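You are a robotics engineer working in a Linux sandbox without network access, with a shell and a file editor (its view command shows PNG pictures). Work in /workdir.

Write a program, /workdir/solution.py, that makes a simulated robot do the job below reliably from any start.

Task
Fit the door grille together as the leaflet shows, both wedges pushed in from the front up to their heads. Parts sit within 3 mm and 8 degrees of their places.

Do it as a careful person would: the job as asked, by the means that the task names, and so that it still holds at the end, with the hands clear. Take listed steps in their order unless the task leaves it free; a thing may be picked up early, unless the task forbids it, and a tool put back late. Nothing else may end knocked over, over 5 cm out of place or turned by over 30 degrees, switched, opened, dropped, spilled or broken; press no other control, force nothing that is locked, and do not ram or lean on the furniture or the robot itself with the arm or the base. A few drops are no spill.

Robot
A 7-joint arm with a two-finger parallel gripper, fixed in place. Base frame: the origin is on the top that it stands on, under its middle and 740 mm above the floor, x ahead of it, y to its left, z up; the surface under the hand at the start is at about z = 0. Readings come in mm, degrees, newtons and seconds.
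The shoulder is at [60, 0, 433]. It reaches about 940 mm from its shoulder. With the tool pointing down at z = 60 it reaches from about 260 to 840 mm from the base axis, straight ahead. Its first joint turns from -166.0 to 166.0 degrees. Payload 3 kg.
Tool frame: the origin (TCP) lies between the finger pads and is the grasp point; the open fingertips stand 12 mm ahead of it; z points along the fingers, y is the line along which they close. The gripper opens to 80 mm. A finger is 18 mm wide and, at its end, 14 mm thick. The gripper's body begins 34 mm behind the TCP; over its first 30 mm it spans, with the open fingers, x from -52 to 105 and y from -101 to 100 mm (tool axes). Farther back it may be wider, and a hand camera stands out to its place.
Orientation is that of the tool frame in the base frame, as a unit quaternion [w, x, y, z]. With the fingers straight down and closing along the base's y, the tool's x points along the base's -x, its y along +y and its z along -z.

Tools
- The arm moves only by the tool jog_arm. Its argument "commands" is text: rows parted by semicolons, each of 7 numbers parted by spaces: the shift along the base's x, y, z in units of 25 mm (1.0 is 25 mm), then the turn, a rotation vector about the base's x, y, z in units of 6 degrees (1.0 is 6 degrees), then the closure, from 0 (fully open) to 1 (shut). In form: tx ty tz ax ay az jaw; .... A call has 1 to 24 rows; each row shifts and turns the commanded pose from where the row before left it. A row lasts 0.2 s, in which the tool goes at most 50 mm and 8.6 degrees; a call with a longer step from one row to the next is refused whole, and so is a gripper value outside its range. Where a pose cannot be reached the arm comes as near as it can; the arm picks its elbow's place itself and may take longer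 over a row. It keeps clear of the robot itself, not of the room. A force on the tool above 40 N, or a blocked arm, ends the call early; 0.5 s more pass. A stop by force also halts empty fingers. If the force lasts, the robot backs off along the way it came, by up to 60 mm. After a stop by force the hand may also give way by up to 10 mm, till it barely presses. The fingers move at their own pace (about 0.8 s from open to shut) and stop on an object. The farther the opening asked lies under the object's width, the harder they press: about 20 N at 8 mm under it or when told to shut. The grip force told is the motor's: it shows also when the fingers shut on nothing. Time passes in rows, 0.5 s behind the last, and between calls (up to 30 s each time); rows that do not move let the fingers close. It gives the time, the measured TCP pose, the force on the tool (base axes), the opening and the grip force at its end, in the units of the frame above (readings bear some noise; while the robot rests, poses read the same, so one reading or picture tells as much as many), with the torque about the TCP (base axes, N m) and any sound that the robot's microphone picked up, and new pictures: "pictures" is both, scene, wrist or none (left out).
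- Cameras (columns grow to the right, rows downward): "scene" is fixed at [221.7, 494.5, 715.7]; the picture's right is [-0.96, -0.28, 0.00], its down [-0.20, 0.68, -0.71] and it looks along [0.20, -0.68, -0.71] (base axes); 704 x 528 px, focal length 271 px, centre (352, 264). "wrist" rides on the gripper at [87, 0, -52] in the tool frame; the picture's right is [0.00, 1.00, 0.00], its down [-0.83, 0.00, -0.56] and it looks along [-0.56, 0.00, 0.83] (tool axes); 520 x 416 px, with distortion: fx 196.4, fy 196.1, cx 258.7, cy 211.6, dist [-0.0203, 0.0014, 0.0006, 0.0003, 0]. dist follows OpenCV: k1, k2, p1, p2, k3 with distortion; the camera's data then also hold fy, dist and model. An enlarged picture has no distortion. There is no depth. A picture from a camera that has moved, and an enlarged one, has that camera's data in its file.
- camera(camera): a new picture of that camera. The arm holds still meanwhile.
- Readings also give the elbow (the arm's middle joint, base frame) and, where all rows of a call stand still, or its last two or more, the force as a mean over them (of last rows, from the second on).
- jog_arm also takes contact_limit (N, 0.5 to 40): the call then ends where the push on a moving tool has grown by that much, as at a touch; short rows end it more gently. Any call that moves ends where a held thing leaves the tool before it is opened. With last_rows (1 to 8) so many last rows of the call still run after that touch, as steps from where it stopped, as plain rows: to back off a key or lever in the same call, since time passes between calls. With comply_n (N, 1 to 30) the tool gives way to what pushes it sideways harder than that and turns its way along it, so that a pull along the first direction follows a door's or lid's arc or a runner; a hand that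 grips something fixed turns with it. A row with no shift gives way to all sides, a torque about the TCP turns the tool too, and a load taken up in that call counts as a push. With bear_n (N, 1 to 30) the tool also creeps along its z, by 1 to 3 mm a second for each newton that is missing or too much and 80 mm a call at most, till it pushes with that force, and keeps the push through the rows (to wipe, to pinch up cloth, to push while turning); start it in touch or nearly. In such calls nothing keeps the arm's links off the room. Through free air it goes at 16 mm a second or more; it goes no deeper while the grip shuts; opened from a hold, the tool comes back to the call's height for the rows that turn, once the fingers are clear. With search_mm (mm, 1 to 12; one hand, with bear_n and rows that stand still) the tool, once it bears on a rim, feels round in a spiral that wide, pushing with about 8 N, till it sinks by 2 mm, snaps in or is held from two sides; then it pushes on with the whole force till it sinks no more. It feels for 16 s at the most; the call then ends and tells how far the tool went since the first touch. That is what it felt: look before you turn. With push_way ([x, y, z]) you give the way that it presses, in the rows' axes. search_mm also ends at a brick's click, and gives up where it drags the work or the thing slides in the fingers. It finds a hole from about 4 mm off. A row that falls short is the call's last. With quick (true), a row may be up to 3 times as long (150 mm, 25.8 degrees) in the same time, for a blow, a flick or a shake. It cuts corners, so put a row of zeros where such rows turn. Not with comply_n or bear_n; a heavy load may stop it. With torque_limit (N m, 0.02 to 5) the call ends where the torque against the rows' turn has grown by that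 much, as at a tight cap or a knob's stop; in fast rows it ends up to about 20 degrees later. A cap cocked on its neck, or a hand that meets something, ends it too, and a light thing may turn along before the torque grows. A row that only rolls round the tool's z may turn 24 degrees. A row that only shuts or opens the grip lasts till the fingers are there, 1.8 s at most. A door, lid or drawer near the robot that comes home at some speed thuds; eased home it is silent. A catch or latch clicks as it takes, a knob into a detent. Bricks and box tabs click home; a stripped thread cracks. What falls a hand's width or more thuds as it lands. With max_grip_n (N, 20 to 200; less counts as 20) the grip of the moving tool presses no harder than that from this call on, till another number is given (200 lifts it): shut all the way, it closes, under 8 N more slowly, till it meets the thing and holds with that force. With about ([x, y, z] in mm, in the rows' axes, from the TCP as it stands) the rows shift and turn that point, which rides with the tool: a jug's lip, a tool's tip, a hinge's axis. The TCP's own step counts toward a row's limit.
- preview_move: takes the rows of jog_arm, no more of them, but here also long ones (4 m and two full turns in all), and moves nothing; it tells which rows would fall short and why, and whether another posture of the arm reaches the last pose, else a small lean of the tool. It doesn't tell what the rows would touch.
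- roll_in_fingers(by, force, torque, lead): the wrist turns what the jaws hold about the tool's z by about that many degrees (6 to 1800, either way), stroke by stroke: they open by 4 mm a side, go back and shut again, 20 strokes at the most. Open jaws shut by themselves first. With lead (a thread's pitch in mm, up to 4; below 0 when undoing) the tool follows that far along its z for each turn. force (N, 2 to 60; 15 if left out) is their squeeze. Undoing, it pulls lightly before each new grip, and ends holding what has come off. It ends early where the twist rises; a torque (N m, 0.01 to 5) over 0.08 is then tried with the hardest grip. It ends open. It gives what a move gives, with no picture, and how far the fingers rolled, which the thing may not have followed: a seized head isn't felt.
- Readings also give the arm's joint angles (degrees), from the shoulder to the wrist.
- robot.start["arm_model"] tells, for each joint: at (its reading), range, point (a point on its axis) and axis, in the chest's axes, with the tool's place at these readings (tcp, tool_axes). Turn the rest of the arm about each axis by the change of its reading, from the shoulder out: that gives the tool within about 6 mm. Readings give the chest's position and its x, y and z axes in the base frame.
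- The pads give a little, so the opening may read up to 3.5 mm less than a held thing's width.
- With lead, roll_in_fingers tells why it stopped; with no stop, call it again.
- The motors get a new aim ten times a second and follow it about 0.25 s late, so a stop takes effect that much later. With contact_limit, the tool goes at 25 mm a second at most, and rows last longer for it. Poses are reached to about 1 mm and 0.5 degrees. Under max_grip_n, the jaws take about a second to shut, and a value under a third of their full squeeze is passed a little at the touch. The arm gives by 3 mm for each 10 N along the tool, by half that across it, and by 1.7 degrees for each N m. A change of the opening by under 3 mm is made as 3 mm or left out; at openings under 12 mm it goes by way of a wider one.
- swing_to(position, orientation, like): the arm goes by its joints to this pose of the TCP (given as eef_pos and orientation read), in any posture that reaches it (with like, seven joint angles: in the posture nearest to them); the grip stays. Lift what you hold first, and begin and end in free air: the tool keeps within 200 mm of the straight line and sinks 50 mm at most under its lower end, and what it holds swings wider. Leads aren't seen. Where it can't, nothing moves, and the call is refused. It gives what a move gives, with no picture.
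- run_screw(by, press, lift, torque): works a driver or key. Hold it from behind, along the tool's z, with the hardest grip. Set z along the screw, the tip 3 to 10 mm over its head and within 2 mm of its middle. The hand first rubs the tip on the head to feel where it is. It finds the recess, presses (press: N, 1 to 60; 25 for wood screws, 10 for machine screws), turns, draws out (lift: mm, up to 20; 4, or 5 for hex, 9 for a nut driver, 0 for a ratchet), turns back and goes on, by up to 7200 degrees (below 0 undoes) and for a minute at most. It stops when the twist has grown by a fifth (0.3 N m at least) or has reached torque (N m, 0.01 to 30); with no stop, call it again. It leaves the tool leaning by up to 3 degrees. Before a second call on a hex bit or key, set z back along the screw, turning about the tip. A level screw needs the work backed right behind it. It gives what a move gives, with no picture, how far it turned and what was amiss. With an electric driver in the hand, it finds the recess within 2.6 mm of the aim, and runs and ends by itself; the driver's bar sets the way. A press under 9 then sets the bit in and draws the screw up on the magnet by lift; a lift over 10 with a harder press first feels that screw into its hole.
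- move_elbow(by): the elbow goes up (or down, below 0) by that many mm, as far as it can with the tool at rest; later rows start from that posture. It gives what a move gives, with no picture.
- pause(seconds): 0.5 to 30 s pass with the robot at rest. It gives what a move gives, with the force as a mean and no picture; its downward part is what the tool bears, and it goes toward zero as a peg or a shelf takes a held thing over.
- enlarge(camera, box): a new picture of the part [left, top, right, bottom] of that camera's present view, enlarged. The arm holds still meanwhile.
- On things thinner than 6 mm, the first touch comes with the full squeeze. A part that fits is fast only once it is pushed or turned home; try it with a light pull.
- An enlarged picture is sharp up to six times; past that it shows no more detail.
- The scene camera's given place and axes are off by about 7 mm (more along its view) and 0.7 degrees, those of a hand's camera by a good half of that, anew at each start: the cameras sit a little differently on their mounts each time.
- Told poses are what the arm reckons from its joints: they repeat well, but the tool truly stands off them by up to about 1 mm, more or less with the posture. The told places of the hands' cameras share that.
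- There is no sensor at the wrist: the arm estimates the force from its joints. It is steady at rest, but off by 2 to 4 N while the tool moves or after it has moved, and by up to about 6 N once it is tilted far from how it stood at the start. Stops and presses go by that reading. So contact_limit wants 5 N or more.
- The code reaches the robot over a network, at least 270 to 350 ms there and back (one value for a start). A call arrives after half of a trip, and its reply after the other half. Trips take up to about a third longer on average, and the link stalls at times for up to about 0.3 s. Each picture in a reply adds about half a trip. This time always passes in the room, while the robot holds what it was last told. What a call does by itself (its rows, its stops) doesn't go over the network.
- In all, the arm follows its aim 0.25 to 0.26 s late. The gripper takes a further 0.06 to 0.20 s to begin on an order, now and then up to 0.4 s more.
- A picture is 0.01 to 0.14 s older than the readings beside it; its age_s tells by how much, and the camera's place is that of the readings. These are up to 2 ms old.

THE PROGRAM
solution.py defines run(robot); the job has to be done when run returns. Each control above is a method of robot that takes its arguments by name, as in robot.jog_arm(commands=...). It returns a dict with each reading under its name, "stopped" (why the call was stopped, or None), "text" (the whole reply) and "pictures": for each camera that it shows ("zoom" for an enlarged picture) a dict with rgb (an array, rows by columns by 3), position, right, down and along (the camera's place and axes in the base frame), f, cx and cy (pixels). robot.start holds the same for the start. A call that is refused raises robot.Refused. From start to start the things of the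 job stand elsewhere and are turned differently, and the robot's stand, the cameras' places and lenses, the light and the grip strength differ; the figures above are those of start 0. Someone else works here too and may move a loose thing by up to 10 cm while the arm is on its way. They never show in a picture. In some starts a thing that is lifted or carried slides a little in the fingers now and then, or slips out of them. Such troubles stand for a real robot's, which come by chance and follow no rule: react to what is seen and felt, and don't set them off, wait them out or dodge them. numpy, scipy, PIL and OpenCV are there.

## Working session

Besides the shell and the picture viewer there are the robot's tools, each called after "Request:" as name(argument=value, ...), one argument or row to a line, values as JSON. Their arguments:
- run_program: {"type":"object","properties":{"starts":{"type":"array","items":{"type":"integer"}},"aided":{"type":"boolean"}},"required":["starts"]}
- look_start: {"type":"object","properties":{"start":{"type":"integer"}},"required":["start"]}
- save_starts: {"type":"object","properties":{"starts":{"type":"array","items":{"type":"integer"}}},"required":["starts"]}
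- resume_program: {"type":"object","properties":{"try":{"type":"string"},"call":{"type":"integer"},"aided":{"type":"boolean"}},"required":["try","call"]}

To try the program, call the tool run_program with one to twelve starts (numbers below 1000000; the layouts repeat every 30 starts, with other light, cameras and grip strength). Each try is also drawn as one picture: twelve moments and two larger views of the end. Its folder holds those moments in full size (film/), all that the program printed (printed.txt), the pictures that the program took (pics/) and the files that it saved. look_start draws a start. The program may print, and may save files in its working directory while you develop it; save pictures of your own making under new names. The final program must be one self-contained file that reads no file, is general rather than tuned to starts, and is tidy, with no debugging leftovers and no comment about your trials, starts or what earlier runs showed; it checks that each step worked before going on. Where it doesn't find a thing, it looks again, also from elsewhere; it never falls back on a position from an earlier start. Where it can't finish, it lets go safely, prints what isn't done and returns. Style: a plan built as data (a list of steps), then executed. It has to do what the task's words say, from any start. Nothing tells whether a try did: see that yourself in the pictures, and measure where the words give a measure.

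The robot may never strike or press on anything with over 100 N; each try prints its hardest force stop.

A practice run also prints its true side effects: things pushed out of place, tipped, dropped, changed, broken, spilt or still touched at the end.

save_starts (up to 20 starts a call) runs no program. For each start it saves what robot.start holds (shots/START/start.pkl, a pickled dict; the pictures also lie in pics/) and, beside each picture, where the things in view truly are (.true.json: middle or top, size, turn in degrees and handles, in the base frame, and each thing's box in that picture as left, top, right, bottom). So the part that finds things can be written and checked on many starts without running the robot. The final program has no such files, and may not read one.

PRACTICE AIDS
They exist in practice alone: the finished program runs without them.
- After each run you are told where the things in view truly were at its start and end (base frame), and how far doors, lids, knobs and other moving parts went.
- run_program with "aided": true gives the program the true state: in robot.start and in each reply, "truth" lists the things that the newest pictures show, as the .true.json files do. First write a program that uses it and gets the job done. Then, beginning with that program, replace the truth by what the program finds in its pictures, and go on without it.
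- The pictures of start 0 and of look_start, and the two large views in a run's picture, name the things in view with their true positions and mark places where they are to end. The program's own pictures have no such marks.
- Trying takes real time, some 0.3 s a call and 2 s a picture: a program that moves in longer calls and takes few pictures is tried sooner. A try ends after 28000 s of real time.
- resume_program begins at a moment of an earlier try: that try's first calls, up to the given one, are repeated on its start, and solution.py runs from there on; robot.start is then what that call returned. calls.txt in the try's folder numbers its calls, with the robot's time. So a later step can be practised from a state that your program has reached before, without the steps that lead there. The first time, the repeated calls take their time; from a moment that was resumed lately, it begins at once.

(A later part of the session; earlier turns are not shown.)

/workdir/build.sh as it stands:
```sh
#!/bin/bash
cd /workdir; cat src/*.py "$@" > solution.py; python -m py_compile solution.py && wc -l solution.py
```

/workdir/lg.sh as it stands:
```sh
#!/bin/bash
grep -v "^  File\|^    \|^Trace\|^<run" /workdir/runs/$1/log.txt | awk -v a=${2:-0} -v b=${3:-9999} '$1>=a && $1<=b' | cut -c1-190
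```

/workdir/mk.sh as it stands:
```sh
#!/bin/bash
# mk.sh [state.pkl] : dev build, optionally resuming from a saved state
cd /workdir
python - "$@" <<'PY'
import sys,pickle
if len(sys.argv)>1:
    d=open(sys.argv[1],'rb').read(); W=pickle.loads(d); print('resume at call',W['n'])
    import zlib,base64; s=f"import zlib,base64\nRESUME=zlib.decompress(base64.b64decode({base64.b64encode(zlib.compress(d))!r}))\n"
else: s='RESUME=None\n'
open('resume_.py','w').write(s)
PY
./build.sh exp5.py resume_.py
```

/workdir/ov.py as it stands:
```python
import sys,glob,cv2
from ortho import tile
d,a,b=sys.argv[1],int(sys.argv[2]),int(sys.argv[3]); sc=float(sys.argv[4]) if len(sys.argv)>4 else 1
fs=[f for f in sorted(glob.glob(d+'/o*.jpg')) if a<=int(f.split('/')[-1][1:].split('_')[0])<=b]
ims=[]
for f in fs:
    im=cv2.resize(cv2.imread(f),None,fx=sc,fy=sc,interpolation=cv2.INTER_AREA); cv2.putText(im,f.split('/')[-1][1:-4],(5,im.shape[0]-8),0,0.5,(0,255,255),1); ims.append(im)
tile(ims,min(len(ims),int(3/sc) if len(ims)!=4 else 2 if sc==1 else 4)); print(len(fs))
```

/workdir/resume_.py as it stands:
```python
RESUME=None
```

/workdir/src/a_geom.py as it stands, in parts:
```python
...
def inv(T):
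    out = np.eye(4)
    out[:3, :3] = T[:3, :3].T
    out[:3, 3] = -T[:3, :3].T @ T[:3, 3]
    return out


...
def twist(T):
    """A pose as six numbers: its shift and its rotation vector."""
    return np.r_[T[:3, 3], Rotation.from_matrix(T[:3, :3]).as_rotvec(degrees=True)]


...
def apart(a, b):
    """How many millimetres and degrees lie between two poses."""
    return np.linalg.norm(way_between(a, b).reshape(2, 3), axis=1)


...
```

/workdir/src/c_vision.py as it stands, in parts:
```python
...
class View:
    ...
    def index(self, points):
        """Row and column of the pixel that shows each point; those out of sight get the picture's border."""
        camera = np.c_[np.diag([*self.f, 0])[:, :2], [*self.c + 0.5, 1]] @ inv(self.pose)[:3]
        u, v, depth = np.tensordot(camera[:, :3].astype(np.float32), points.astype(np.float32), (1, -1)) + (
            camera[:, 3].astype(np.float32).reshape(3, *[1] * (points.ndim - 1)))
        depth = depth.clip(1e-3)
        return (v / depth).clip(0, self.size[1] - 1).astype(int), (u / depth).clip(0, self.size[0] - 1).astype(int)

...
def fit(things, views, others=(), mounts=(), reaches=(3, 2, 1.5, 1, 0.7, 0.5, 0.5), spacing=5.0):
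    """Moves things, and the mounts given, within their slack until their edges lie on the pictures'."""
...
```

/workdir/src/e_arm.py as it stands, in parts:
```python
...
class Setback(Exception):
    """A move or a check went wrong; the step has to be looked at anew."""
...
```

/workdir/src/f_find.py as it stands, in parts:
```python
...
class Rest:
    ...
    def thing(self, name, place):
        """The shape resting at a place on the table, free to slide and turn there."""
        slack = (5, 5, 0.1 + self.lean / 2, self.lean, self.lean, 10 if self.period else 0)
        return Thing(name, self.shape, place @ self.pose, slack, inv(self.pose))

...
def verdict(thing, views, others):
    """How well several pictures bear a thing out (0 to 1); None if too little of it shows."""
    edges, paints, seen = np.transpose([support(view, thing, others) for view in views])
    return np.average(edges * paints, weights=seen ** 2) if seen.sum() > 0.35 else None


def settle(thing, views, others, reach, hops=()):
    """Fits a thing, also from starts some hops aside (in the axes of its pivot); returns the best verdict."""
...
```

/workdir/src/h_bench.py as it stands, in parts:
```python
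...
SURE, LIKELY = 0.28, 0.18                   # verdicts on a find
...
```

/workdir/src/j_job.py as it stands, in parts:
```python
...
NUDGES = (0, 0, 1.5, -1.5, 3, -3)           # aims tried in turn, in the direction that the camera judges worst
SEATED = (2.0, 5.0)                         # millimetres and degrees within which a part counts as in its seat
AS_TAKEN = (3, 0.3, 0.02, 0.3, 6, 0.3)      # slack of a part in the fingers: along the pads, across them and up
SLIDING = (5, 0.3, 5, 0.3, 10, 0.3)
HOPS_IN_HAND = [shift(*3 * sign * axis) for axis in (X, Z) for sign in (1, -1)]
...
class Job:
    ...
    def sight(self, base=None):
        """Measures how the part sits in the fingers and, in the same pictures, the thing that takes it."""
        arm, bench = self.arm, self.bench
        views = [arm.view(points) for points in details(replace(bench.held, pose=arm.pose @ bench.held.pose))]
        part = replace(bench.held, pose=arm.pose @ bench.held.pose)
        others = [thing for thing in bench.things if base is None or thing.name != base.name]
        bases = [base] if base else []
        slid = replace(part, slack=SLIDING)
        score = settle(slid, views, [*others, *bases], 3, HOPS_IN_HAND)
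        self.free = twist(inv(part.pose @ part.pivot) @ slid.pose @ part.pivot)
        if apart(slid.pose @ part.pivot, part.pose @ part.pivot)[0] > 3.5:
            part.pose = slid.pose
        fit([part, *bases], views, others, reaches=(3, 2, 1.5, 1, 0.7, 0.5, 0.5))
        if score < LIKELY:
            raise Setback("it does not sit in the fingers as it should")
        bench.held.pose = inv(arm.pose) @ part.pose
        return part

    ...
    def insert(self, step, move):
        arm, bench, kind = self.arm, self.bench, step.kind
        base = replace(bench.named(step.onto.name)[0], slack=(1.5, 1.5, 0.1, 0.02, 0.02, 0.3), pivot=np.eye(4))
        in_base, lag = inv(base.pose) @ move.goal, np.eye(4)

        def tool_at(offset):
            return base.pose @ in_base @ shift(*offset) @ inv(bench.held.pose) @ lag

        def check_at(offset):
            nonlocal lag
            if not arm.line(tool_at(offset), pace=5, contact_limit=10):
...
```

View /workdir/pics/t.png

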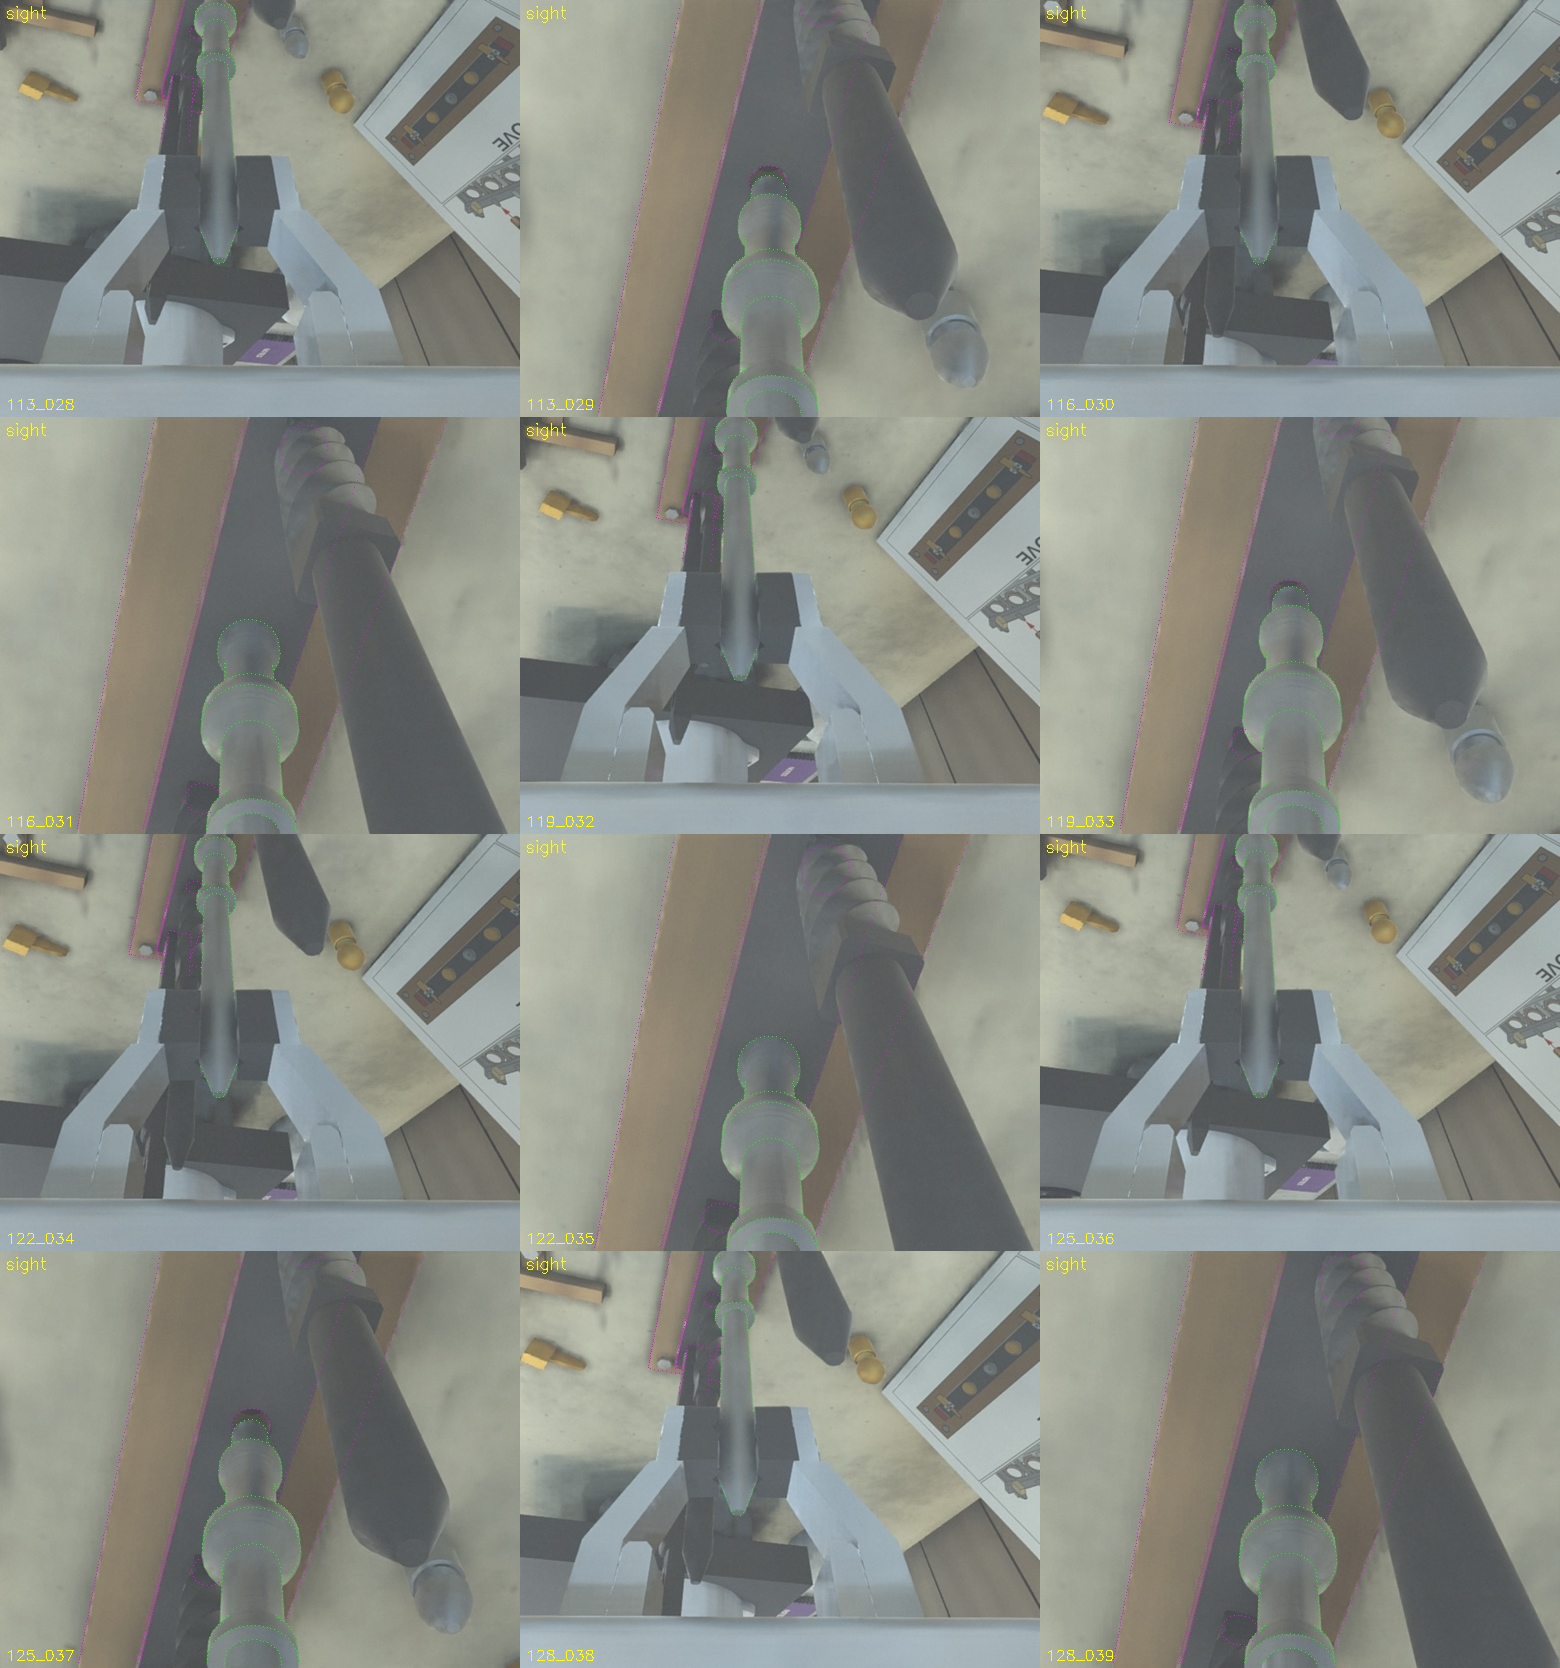

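```bash
cd /workdir && sed -i 's/9\.85/10/g' src/b_shapes.py && python - <<'EOF'
p='/workdir/src/j_job.py'; s=open(p).read()
s=s.replace("SEATED = (2.0, 5.0)","SEATED = (3.5, 5.0)").replace("slack=(1.5, 1.5, 0.1, 0.02, 0.02, 0.3)","slack=(1.5, 1.5, 0.03, 0.02, 0.02, 0.3)")
open(p,'w').write(s)
p='/workdir/src/f_find.py'; s=open(p).read()
s=s.replace("0.1 + self.lean / 2, self.lean","0.02 + (self.lean > 1), self.lean")
open(p,'w').write(s)
EOF
./mk.sh runs/018_start10/state02.pkl
```

```text
resume at call 96
1621 solution.py
```

Request:
resume_program(
  try="018_start10",
  call=96,
)

```text
start 10: the program ran to its end; ended at 280 s after 50 calls; force stops 0; side effects: picket is still touched; picture: runs/019_start10/film.png
truly, at the start (base frame, mm): twisted picket middle [815.0, 10.0, 95.0], turned 180.0 degrees; ball finial middle [386.0, -92.0, 21.0], turned -19.0 degrees; beaded picket middle [705.0, 10.0, 95.0], turned -180.0 degrees; bud finial middle [427.0, -33.0, 22.0], turned 20.0 degrees; twisted picket middle [760.0, 10.0, 95.0], turned 180.0 degrees; ball finial middle [255.0, -2.0, 21.0], turned -86.0 degrees; copper ring middle [790.0, 170.0, 29.0], turned 180.0 degrees; copper ring middle [790.0, 110.0, 29.0], turned 180.0 degrees; copper ring middle [710.0, 170.0, 29.0], turned 180.0 degrees; copper ring middle [710.0, 110.0, 29.0], turned 180.0 degrees; slotted rail middle [488.0, 152.0, 16.0], turned -180.0 degrees; cap rail middle [470.0, 207.0, 16.0], turned 180.0 degrees; brass wedge middle [305.0, 158.0, 10.0], turned 159.0 degrees; brass wedge middle [298.0, 249.0, 10.0], turned -147.0 degrees; leaflet middle [543.0, -246.0, 133.0], turned 177.0 degrees
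truly, at the end (base frame, mm): twisted picket middle [420.0, 45.0, 99.0], turned 180.0 degrees; ball finial middle [386.0, -92.0, 21.0], turned -19.0 degrees; beaded picket middle [473.0, 45.0, 121.0], turned -178.0 degrees; bud finial middle [427.0, -33.0, 22.0], turned 20.0 degrees; twisted picket middle [520.0, 45.0, 99.0], turned -179.0 degrees; ball finial middle [255.0, -2.0, 21.0], turned -86.0 degrees; copper ring middle [790.0, 170.0, 29.0], turned 180.0 degrees; copper ring middle [790.0, 110.0, 29.0], turned 180.0 degrees; copper ring middle [710.0, 170.0, 29.0], turned 180.0 degrees; copper ring middle [710.0, 110.0, 29.0], turned 180.0 degrees; slotted rail middle [491.0, 285.0, 4.0], turned 0.0 degrees; cap rail middle [470.0, 207.0, 16.0], turned 180.0 degrees; brass wedge middle [305.0, 158.0, 10.0], turned 159.0 degrees; brass wedge middle [298.0, 249.0, 10.0], turned -147.0 degrees; leaflet middle [543.0, -246.0, 133.0], turned 177.0 degrees
146 279s EXC Setback('it did not go into its seat')
2 fitted; t 278.7 cpu 10
```

```bash
cd /workdir && ./lg.sh 019_start10 96 130; grep -n "SEATED" solution.py
```

```text
96 0s STEP beaded picket
96 0s TAKE beaded picket [704 12 95] cost 0.9 tilt 0 
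100 211s  confirm beaded picket True 0.55 [-0.4 0.4 0.7 0.2 0.1 0]
104 220s  width 9.7
109 228s  sight 0.66 free [-2.0 1.8 -0.5] hand [-0.3 -0.2 0 -0.1 0 0] base [-0.1 -0.4 0 0.1] off [0.5 0 105 -0.1 0 0] F [-0.2 -0.7 0.4]
113 234s  sight 0.68 free [-2.1 2.3 -0.6] hand [-0.3 -0.2 0 0 0 0] base [0.2 -0.6 0 0.2] off [-0.1 -0.2 28 -0.1 0 -0.1] F [0.2 -1.1 0.7]
116 240s  sight 0.69 free [-2.6 2.7 -1.2] hand [-2.8 -0.3 2.7 0 -1.1 0] base [0.6 -0.6 0 0.2] off [-1.1 -0.4 3.9 0.1 -1.0 -0.2] F [-0.3 -1.4 5.6]
119 244s  sight 0.62 free [0.4 -0.4 0.8] hand [-2.7 -0.3 2.7 0.1 -0.4 0] base [0.3 -0.6 0 0.2] off [-1.7 -0.5 28 0 0.8 -0.1] F [-0.7 -1.2 -1.3]
120 250s   stop: row 16: the force on the tool changed by as much  [-0.2 -2.1 1.8]
122 250s  sight 0.62 free [0.1 -0.3 0.1] hand [-2.6 -0.3 2.7 0 -0.3 0] base [0.6 -0.7 0 0.1] off [-1.1 0.1 3.9 0 0 0.3] F [-0.2 -2.1 1.8]
125 253s  sight 0.63 free [0.2 -0.2 0.6] hand [-2.5 -0.3 2.7 0 0.3 0] base [0.3 -0.6 0 0.1] off [-0.4 0.2 28 -0.1 0.6 0.3] F [-0.9 0 -2.0]
126 257s   stop: row 6: the force on the tool changed by as much a [-1.1 -0.3 -0.1]
128 257s  sight 0.65 free [0.4 -0.5 -0.5] hand [-2.5 -0.3 2.7 0 -0.3 0.1] base [0.3 -0.6 0 0.1] off [2.4 0.8 26 0.1 -0.5 -0.1] F [-1.1 -0.3 -0.1]
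1358:SEATED = (3.5, 5.0)                         # millimetres and degrees within which a part counts as in its seat
1518:            if (apart(self.sight(base).pose, base.pose @ in_base @ shift(z=kind.drop)) < SEATED).all():
```

```bash
cd /workdir && sed -i 's/part.pivot)\[0\] > 3.5:/part.pivot)[0] > 5.5:/' src/j_job.py && ./mk.sh runs/018_start10/state02.pkl; cat dims.py | head -60
```

```text
resume at call 96
1621 solution.py
from dev import *
WOOD=DARK=GREY=COPPER=BRASS=RED=0
def frame(d):
    s=Shape().box(d['pl'],d['pw'],0,d['ph'],WOOD).box(d['bl'],d['bw'],d['ph'],d['bh'],DARK)
    for k in (-1,1):
        x=k*d['px']
        s.box(d['rl'],d['rw'],d['ph'],d['rh'],RED,x=k*(d['bl']+d['rl'])/2)
        s.loft([rect(d['a1'],d['a1'],d['bh'],x),rect(d['a1'],d['a1'],d['z1'],x),rect(d['a2'],d['a2'],d['z1'],x),rect(d['a2'],d['a2'],d['z2'],x),
                rect(d['a3'],d['b3'],d['z2'],x),rect(d['a3'],d['b3'],d['z3'],x),rect(d['a4'],d['b4'],d['z4'],x)],DARK)
        for sg,w,z0,z1 in ((-1,'sw','s0','s1'),(1,'tw','t0','t1')):
            y=sg*d['b3']/2
            s.outline([(x-d[w]/2,y,d[z0]),(x+d[w]/2,y,d[z0]),(x+d[w]/2,y,d[z1]),(x-d[w]/2,y,d[z1])],sg*Y)
    for k in (-1,0,1): s.outline(circle(d['hd'],d['bh'],k*d['hx']),Z)
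    return s
FR=dict(pl=300,pw=70,ph=10,bl=236,bw=30,bh=34,px=102,rl=12,rw=24,rh=26,a1=18,z1=116,a2=14,z2=162,a3=14,b3=8,z3=190,a4=6,b4=3,z4=198,sw=6,s0=169,s1=182,tw=6,t0=172,t1=182,hd=11,hx=51)
def slotted(d):
    s=Shape().box(236,24,0,8,GREY)
    for k in (-1,1):
        s.outline(rect(d['qx'],d['qy'],8,k*d['px']),Z)
        for j in (0.5,1.5): s.outline(rect(d['sx'],d['sy'],8,k*j*d['hx']),Z)
    for k in (-1,0,1): s.outline(circle(d['hd'],8,k*d['hx']),Z)
    return s
SL=dict(qx=15.6,qy=15.6,px=102,sx=11.5,sy=7,hx=51,hd=11.5)
def cap(d):
    s=Shape().box(236,28,0,8,GREY)
    for k in (-1,1): s.outline(rect(d['qx'],d['qy'],8,k*d['px']),Z)
    for k in (-1,0,1): s.outline(circle(d['hd'],8,k*d['hx']),Z)
    return s
CP=dict(qx=15.6,qy=9.6,px=102,hx=51,hd=11.5)
def rack(d): return Shape().box(d['l'],d['w'],0,d['h'],WOOD)
RK=dict(l=150,w=36,h=30); TR=dict(l=120,w=96,h=14)
def beaded(d):
    return Shape().turned([(d['d1'],d['z0']),(d['d1'],d['z0']+4),(d['d2'],d['z1']),(d['d2'],d['z2']),(d['d3'],d['z3']),(d['d3'],d['z4']),(d['d2'],d['z5']),(d['d2'],d['z6']),(d['d1'],d['z7']),(d['d1'],d['z8']),(d['d4'],d['z8']),(d['d4'],d['z9']),(d['d5'],d['z10'])],GREY)
BD=dict(d1=16,z0=22,z1=31,d2=12,z2=51,d3=21,z3=58,z4=64,z5=71,z6=92,z7=96,z8=100,d4=10,z9=166,d5=3,z10=174)
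def twisted(d):
    return Shape().box(d['a'],d['a'],22,28,DARK).turned([(15,28),(15,94)],DARK,edged=False).box(d['a'],d['a'],94,d['z8'],DARK).turned([(d['d4'],d['z8']),(d['d4'],d['z9']),(d['d5'],d['z10'])],DARK)
TW=dict(a=11,z8=100,d4=10,z9=166,d5=3,z10=174)
def ring(d):
    at=shift(z=d['zc'])@turn(X,90)
    s=Shape().turned([(d['D']-2,-d['t']/2),(d['D'],-d['t']/2+1),(d['D'],d['t']/2-1),(d['D']-2,d['t']/2)],COPPER,at=at).box(d['fx'],d['fy'],d['f0'],d['f1'],COPPER)
    for k in (-1,1): s.outline(circle(d['d'],k*d['t']/2),k*Z,at)
    return s
RG=dict(zc=26.5,D=37,t=8,fx=18,fy=10,f0=7,f1=10,d=28)
def wedge(d):
    at=turn(X,-90)  # local z -> +y ; local y -> -z
    r=lambda w,z0,z1,y: rect(w,z1-z0,y,0,-(z0+z1)/2)
    return Shape().box(12,d['hl'],0,19,BRASS,y=-25+d['hl']/2).loft([r(d['w'],d['z0'],d['z1'],-25+d['hl']),r(d['w'],d['z0'],d['z2'],d['y2']),r(d['w3'],d['z3'],d['z4'],25)],BRASS,at=at)
WG=dict(hl=20,w=4.5,z0=0.3,z1=12,z2=8,y2=21,w3=2.5,z3=2,z4=6)
def bud(d): return Shape().turned([(d['d0'],0),(d['d0'],d['z0']),(d['d1'],d['z0']),(d['d2'],d['z2']),(d['d3'],d['z3']),(d['d4'],d['z4']),(d['d5'],d['z5']),(d['d6'],d['z6']),(d['d7'],44)],GREY)
BU=dict(d0=18,z0=18,d1=15,d2=10,z2=22,d3=16,z3=25,d4=19,z4=29,d5=16,z5=35,d6=10,z6=41,d7=3.5)
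def ball(d):
    a=np.radians(np.arange(-60,90,15))
    return Shape().turned([(d['d0'],0),(d['d0'],d['z0']),(d['d1'],d['z0'])]+[(d['D']*np.cos(t),d['zc']+d['D']/2*np.sin(t)) for t in a]+[(1,d['zc']+d['D']/2)],BRASS)
BA=dict(d0=18,z0=18,d1=15,D=22,zc=32)
def dimfit(items,views,mounts,reaches,dslack=1.0,others=()):
    things=[t for t,f,d in items]; free=[*things,*mounts]; col={id(x):6*i for i,x in enumerate(free)}; n=6*len(free)
    dcol={}; 
    for t,f,d in items:
        if id(d) not in dcol: dcol[id(d)]=(n,d,dict(d)); n+=len(d)
    org=[x.pose for x in free]
```

Request:
resume_program(
  try="018_start10",
  call=96,
)

```text
start 10: the program ran to its end; ended at 320 s after 61 calls; force stops 0; side effects: grille ring is still touched; picture: runs/020_start10/film.png
truly, at the start (base frame, mm): twisted picket middle [815.0, 10.0, 95.0], turned 180.0 degrees; ball finial middle [386.0, -92.0, 21.0], turned -19.0 degrees; beaded picket middle [705.0, 10.0, 95.0], turned -180.0 degrees; bud finial middle [427.0, -33.0, 22.0], turned 20.0 degrees; twisted picket middle [760.0, 10.0, 95.0], turned 180.0 degrees; ball finial middle [255.0, -2.0, 21.0], turned -86.0 degrees; copper ring middle [790.0, 170.0, 29.0], turned 180.0 degrees; copper ring middle [790.0, 110.0, 29.0], turned 180.0 degrees; copper ring middle [710.0, 170.0, 29.0], turned 180.0 degrees; copper ring middle [710.0, 110.0, 29.0], turned 180.0 degrees; slotted rail middle [488.0, 152.0, 16.0], turned -180.0 degrees; cap rail middle [470.0, 207.0, 16.0], turned 180.0 degrees; brass wedge middle [305.0, 158.0, 10.0], turned 159.0 degrees; brass wedge middle [298.0, 249.0, 10.0], turned -147.0 degrees; leaflet middle [543.0, -246.0, 133.0], turned 177.0 degrees
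truly, at the end (base frame, mm): twisted picket middle [420.0, 45.0, 99.0], turned 180.0 degrees; ball finial middle [386.0, -92.0, 21.0], turned -19.0 degrees; beaded picket middle [470.0, 45.0, 99.0], turned -179.0 degrees; bud finial middle [427.0, -33.0, 22.0], turned 20.0 degrees; twisted picket middle [520.0, 45.0, 99.0], turned -179.0 degrees; ball finial middle [255.0, -2.0, 21.0], turned -86.0 degrees; copper ring middle [790.0, 170.0, 29.0], turned 180.0 degrees; copper ring middle [395.0, 45.0, 149.0], turned -180.0 degrees; copper ring middle [710.0, 170.0, 29.0], turned 180.0 degrees; copper ring middle [710.0, 110.0, 29.0], turned 180.0 degrees; slotted rail middle [469.0, 45.0, 118.0], turned 0.0 degrees; cap rail middle [470.0, 207.0, 16.0], turned 180.0 degrees; brass wedge middle [305.0, 158.0, 10.0], turned 159.0 degrees; brass wedge middle [298.0, 249.0, 10.0], turned -147.0 degrees; leaflet middle [543.0, -246.0, 133.0], turned 177.0 degrees
157 320s EXC Setback('it does not sit in the fingers as it should')
4 fitted; t 319.7 cpu 11
```

```bash
cd /workdir && ./lg.sh 020_start10 116; python ov.py runs/020_start10 137 157 0.6
```

```text
116 240s  sight 0.68 free [-2.6 2.6 -1.2] hand [0.8 -0.2 0 -0.1 0.1 0] base [0.8 -0.7 0 0.1] off [-0.8 0.1 1.3 0 -0.3 -0.2] F [-0.5 -1.0 6.2]
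118 246s STEP slotted rail
118 246s TAKE slotted rail [490 287 4.0] cost 2.8 tilt 10 
123 255s  confirm slotted rail True 0.48 [0.2 -0.1 0.1 0 0.1 0]
127 264s  width 23.9
132 270s  sight 0.44 free [0.1 -0.1 0.3] hand [0.1 0 0 0.1 0.4 0.2] base [0 0 0 0] off [-0.6 0.5 103 0.2 0.2 0.4] F [0.6 -1.5 -1.6]
136 274s  sight 0.44 free [1.5 -0.5 0.5] hand [0.1 0 0 0.1 0.5 0.2] base [0 0 0 0] off [0.2 -0.1 86 -0.2 0.2 -0.1] F [0.1 -0.6 -1.8]
140 283s  sight 0.62 free [0 -0.5 -0.2] hand [0.4 0 0 0 0.9 0.2] base [0.2 0.2 0 -0.2] off [0.1 0.1 34 -0.3 0.6 0] F [0.6 0.6 -3.8]
142 288s STEP copper ring 1
142 288s TAKE copper ring [789 112 29] cost 9.2 tilt 6 
146 297s  confirm copper ring True 0.70 [0.7 0.2 0.8 0 0 0.5]
150 306s  width 7.8
154 314s  sight 0.67 free [-3.8 1.1 -2.5] hand [-0.3 -0.1 0 -0.4 0.9 -0.1] base [-1.2 0.3 0 -0.1] off [-1.1 -0.1 84 -0.3 1.0 -0.1] F [-1.1 -0.4 1.4]
157 320s  sight 0.00 free [-18 9.3 -6.7] hand [-0.3 -0.1 0 -0.4 0.9 -0.1] base [-0.8 0.3 0 -0.1] off [-0.5 -0.1 13 -0.1 0.1 0] F [0.2 -2.6 0.6]
157 320s EXC Setback('it does not sit in the fingers as it should')
5
```

View /workdir/pics/t.png

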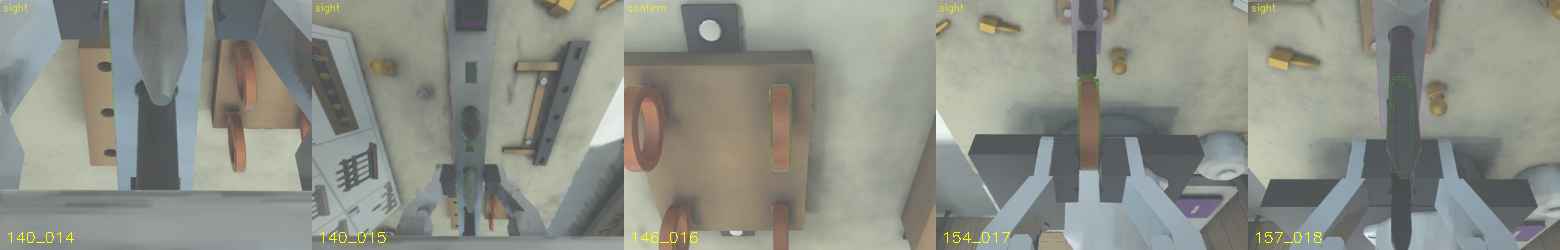

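```bash
cd /workdir && python - <<'EOF'
p='/workdir/src/j_job.py'; s=open(p).read()
a=s.index("        slid = replace(part, slack=SLIDING)"); b=s.index("        bench.held.pose = inv(arm.pose) @ part.pose")
s=s[:a]+'''        if verdict(part, views, [*others, *bases]) is None:
            fit(bases, views, [*others, part], reaches=(2, 1.5, 1, 0.7, 0.5, 0.5))
            return part
        slid = replace(part, slack=SLIDING)
        score = settle(slid, views, [*others, *bases], 3, HOPS_IN_HAND)
        self.free = twist(inv(part.pose @ part.pivot) @ slid.pose @ part.pivot)
        if score < LIKELY:
            raise Setback("it does not sit in the fingers as it should")
        if apart(slid.pose @ part.pivot, part.pose @ part.pivot)[0] > 5.5:
            part.pose = slid.pose
        fit([part, *bases], views, others, reaches=(3, 2, 1.5, 1, 0.7, 0.5, 0.5))
'''+s[b:]
open(p,'w').write(s)
EOF
./mk.sh runs/020_start10/state04.pkl
```

```text
resume at call 142
1624 solution.py
```

Request:
resume_program(
  try="020_start10",
  call=142,
)

```text
start 10: the program ran to its end; ended at 426 s after 69 calls; force stops 0; side effects: grille ring is still touched; picture: runs/021_start10/film.png
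truly, at the start (base frame, mm): twisted picket middle [815.0, 10.0, 95.0], turned 180.0 degrees; ball finial middle [386.0, -92.0, 21.0], turned -19.0 degrees; beaded picket middle [705.0, 10.0, 95.0], turned -180.0 degrees; bud finial middle [427.0, -33.0, 22.0], turned 20.0 degrees; twisted picket middle [760.0, 10.0, 95.0], turned 180.0 degrees; ball finial middle [255.0, -2.0, 21.0], turned -86.0 degrees; copper ring middle [790.0, 170.0, 29.0], turned 180.0 degrees; copper ring middle [790.0, 110.0, 29.0], turned 180.0 degrees; copper ring middle [710.0, 170.0, 29.0], turned 180.0 degrees; copper ring middle [710.0, 110.0, 29.0], turned 180.0 degrees; slotted rail middle [488.0, 152.0, 16.0], turned -180.0 degrees; cap rail middle [470.0, 207.0, 16.0], turned 180.0 degrees; brass wedge middle [305.0, 158.0, 10.0], turned 159.0 degrees; brass wedge middle [298.0, 249.0, 10.0], turned -147.0 degrees; leaflet middle [543.0, -246.0, 133.0], turned 177.0 degrees
truly, at the end (base frame, mm): twisted picket middle [420.0, 45.0, 99.0], turned 180.0 degrees; ball finial middle [386.0, -92.0, 21.0], turned -19.0 degrees; beaded picket middle [470.0, 45.0, 99.0], turned -179.0 degrees; bud finial middle [427.0, -33.0, 22.0], turned 20.0 degrees; twisted picket middle [520.0, 45.0, 99.0], turned -179.0 degrees; ball finial middle [255.0, -2.0, 21.0], turned -86.0 degrees; copper ring middle [495.0, 45.0, 137.0], turned 180.0 degrees; copper ring middle [394.0, 45.0, 137.0], turned -180.0 degrees; copper ring middle [444.0, 45.0, 137.0], turned 180.0 degrees; copper ring middle [547.0, 45.0, 187.0], turned 180.0 degrees; slotted rail middle [469.0, 45.0, 118.0], turned 0.0 degrees; cap rail middle [470.0, 207.0, 16.0], turned 180.0 degrees; brass wedge middle [305.0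, 158.0, 10.0], turned 159.0 degrees; brass wedge middle [298.0, 249.0, 10.0], turned -147.0 degrees; leaflet middle [543.0, -246.0, 133.0], turned 177.0 degrees
211 426s EXC Setback('it met something on its way in')
7 fitted; t 425.7 cpu 10
```

```bash
cd /workdir && ./lg.sh 021_start10 142; python ov.py runs/021_start10 166 211 0.5
```

```text
142 0s STEP copper ring 1
142 0s TAKE copper ring [789 112 29] cost 9.2 tilt 6 
146 298s  confirm copper ring True 0.75 [0.8 0.5 0.6 0.5 0.1 0.9]
150 306s  width 7.8
154 314s  sight 0.70 free [-3.4 0.9 -2.2] hand [0 -0.1 0 -0.1 1.1 0] base [-0.9 0.3 0 0] off [-0.8 -0.1 84 0 1.2 -0.2] F [-1.1 -0.5 0.8]
157 320s  sight 0.00 free [-3.4 0.9 -2.2] hand [0 -0.1 0 -0.1 1.1 0] base [-0.8 0.2 0 -0.1] off [-0.5 -0.3 14 -0.3 0.1 0.4] F [-0.3 -2.5 2.6]
158 323s   stop: row 9: the force on the tool changed by as much a [-1.1 -0.8 1.6]
159 323s  sight 0.00 free [-3.4 0.9 -2.2] hand [0 -0.1 0 -0.1 1.1 0] base [-0.9 0.4 0 0.1] off [-0.6 0.2 1.5 0.1 -0.1 -0.1] F [-1.1 -0.8 1.6]
161 328s STEP copper ring 2
161 328s TAKE copper ring [709 172 29] cost 7.9 tilt 0 
164 335s  confirm copper ring True 0.71 [0.1 0.1 0.3 0.7 -0.1 1.0]
168 343s  width 7.8
172 351s  sight 0.72 free [-3.4 2.0 -2.1] hand [-1.1 -0.1 0 -0.9 -1.1 0.2] base [-1.1 0.2 0 -0.1] off [0 -0.9 84 -0.9 -1.2 0.3] F [0.7 0.1 0.9]
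175 356s  sight 0.00 free [-3.4 2.0 -2.1] hand [-1.1 -0.1 0 -0.9 -1.1 0.2] base [-0.9 0.3 0 -0.1] off [-0.3 -0.1 13 -0.2 0.1 0.3] F [1.1 -2.1 -1.2]
177 360s  sight 0.00 free [-3.4 2.0 -2.1] hand [-1.1 -0.1 0 -0.9 -1.1 0.2] base [-1.1 0.3 0 -0.1] off [-0.7 -0.3 1.1 -0.2 0 -0.2] F [-0.6 -1.1 5.2]
179 364s STEP copper ring 3
179 364s TAKE copper ring [789 172 29] cost 7.9 tilt 0 
182 373s  confirm copper ring True 0.73 [0.1 0.8 0.3 0.8 -0.2 0]
186 381s  width 7.8
190 387s  sight 0.72 free [-1.6 1.3 -0.2] hand [1.1 0 0 -0.7 1.9 0.1] base [-0.1 0 0 -0.1] off [0.7 -0.1 84 0.7 -2.0 0.1] F [1.5 -2.1 0]
193 393s  sight 0.00 free [-1.6 1.3 -0.2] hand [1.1 0 0 -0.7 1.9 0.1] base [-1.0 0.1 0 -0.1] off [-0.8 0.1 14 0.1 0 0.1] F [0.5 0 0]
195 396s  sight 0.00 free [-1.6 1.3 -0.2] hand [1.1 0 0 -0.7 1.9 0.1] base [-1.2 0.1 0 0] off [-0.7 0.3 0.7 0.1 0 0] F [-1.9 -1.0 5.3]
197 401s STEP copper ring 4
197 401s TAKE copper ring [709 112 29] cost 9.2 tilt 6 
201 407s  confirm copper ring True 0.74 [-0.5 0.6 -0.1 0.8 0.1 1.4]
205 415s  width 7.8
209 421s  sight 0.70 free [-6.9 0.8 -6.4] hand [-7.1 0 0.7 -1.1 -6.9 0.4] base [-0.4 -0.6 0 0] off [1.5 0.3 85 1.2 6.7 0.4] F [1.0 -0.8 1.3]
211 426s   stop: row 9: the force on the tool changed by as much a [-3.7 -2.0 1.4]
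211 426s EXC Setback('it met something on its way in')
9
```

View /workdir/pics/t.png

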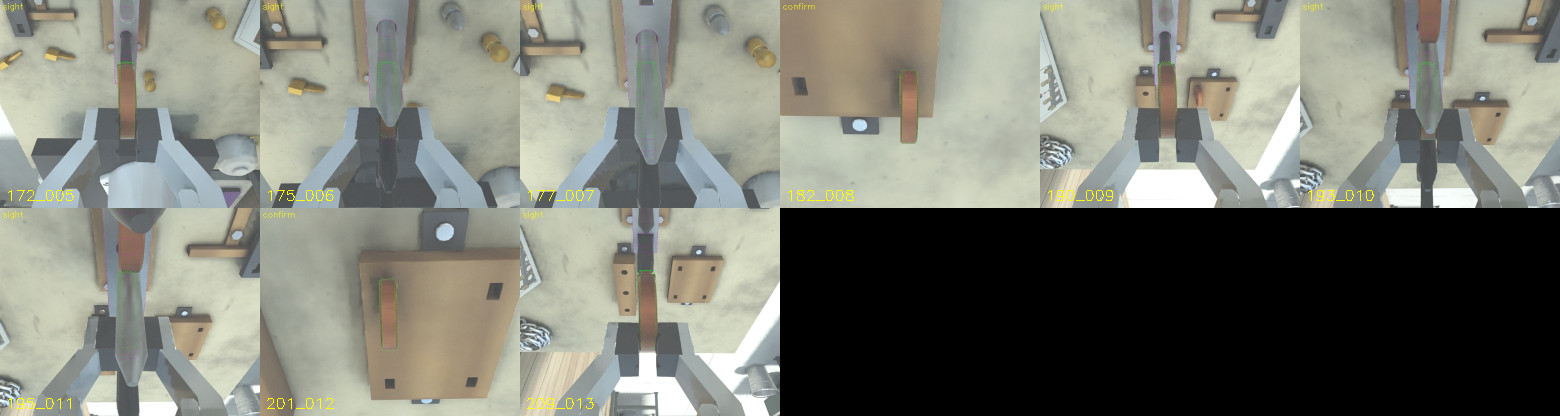

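```bash
cd /workdir && python - <<'EOF'
p='/workdir/src/j_job.py'; s=open(p).read()
s=s.replace("AS_TAKEN = (3, 0.3, 0.02, 0.3, 6, 0.3) ","AS_TAKEN = (0.2, 0.1, 0.02, 0.1, 0.15, 0.1)").replace("SLIDING = (5, 0.3, 5, 0.3, 10, 0.3)","SLIDING = (0.7, 0.1, 0.7, 0.1, 1, 0.1)")
s=s.replace("if apart(slid.pose @ part.pivot, part.pose @ part.pivot)[0] > 5.5:","if np.linalg.norm(slid.middle - part.middle) > 4:")
open(p,'w').write(s)
EOF
./mk.sh runs/021_start10/state07.pkl
```

```text
resume at call 197
1624 solution.py
```

Request:
resume_program(
  try="021_start10",
  call=197,
)

```text
start 10: the program ran to its end; ended at 645 s after 130 calls; force stops 0; side effects: none; picture: runs/022_start10/film.png
truly, at the start (base frame, mm): twisted picket middle [815.0, 10.0, 95.0], turned 180.0 degrees; ball finial middle [386.0, -92.0, 21.0], turned -19.0 degrees; beaded picket middle [705.0, 10.0, 95.0], turned -180.0 degrees; bud finial middle [427.0, -33.0, 22.0], turned 20.0 degrees; twisted picket middle [760.0, 10.0, 95.0], turned 180.0 degrees; ball finial middle [255.0, -2.0, 21.0], turned -86.0 degrees; copper ring middle [790.0, 170.0, 29.0], turned 180.0 degrees; copper ring middle [790.0, 110.0, 29.0], turned 180.0 degrees; copper ring middle [710.0, 170.0, 29.0], turned 180.0 degrees; copper ring middle [710.0, 110.0, 29.0], turned 180.0 degrees; slotted rail middle [488.0, 152.0, 16.0], turned -180.0 degrees; cap rail middle [470.0, 207.0, 16.0], turned 180.0 degrees; brass wedge middle [305.0, 158.0, 10.0], turned 159.0 degrees; brass wedge middle [298.0, 249.0, 10.0], turned -147.0 degrees; leaflet middle [543.0, -246.0, 133.0], turned 177.0 degrees
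truly, at the end (base frame, mm): twisted picket middle [420.0, 45.0, 99.0], turned 180.0 degrees; ball finial middle [520.0, 46.0, 190.0], turned -19.0 degrees; beaded picket middle [470.0, 45.0, 99.0], turned -179.0 degrees; bud finial middle [427.0, -33.0, 22.0], turned 20.0 degrees; twisted picket middle [520.0, 45.0, 99.0], turned -179.0 degrees; ball finial middle [419.0, 46.0, 190.0], turned -56.0 degrees; copper ring middle [495.0, 45.0, 137.0], turned 180.0 degrees; copper ring middle [394.0, 45.0, 137.0], turned -180.0 degrees; copper ring middle [444.0, 45.0, 137.0], turned 180.0 degrees; copper ring middle [545.0, 45.0, 137.0], turned 180.0 degrees; slotted rail middle [470.0, 45.0, 118.0], turned 0.0 degrees; cap rail middle [471.0, 45.0, 165.0], turned -180.0 degrees; brass wedge middle [368.0, 44.0, 179.0], turned -179.0 degrees; brass wedge middle [572.0, 44.0, 179.0], turned 180.0 degrees; leaflet middle [543.0, -246.0, 133.0], turned 177.0 degrees
327 645s EXC Setback('the fingers met something')
13 fitted; t 644.6 cpu 17
```

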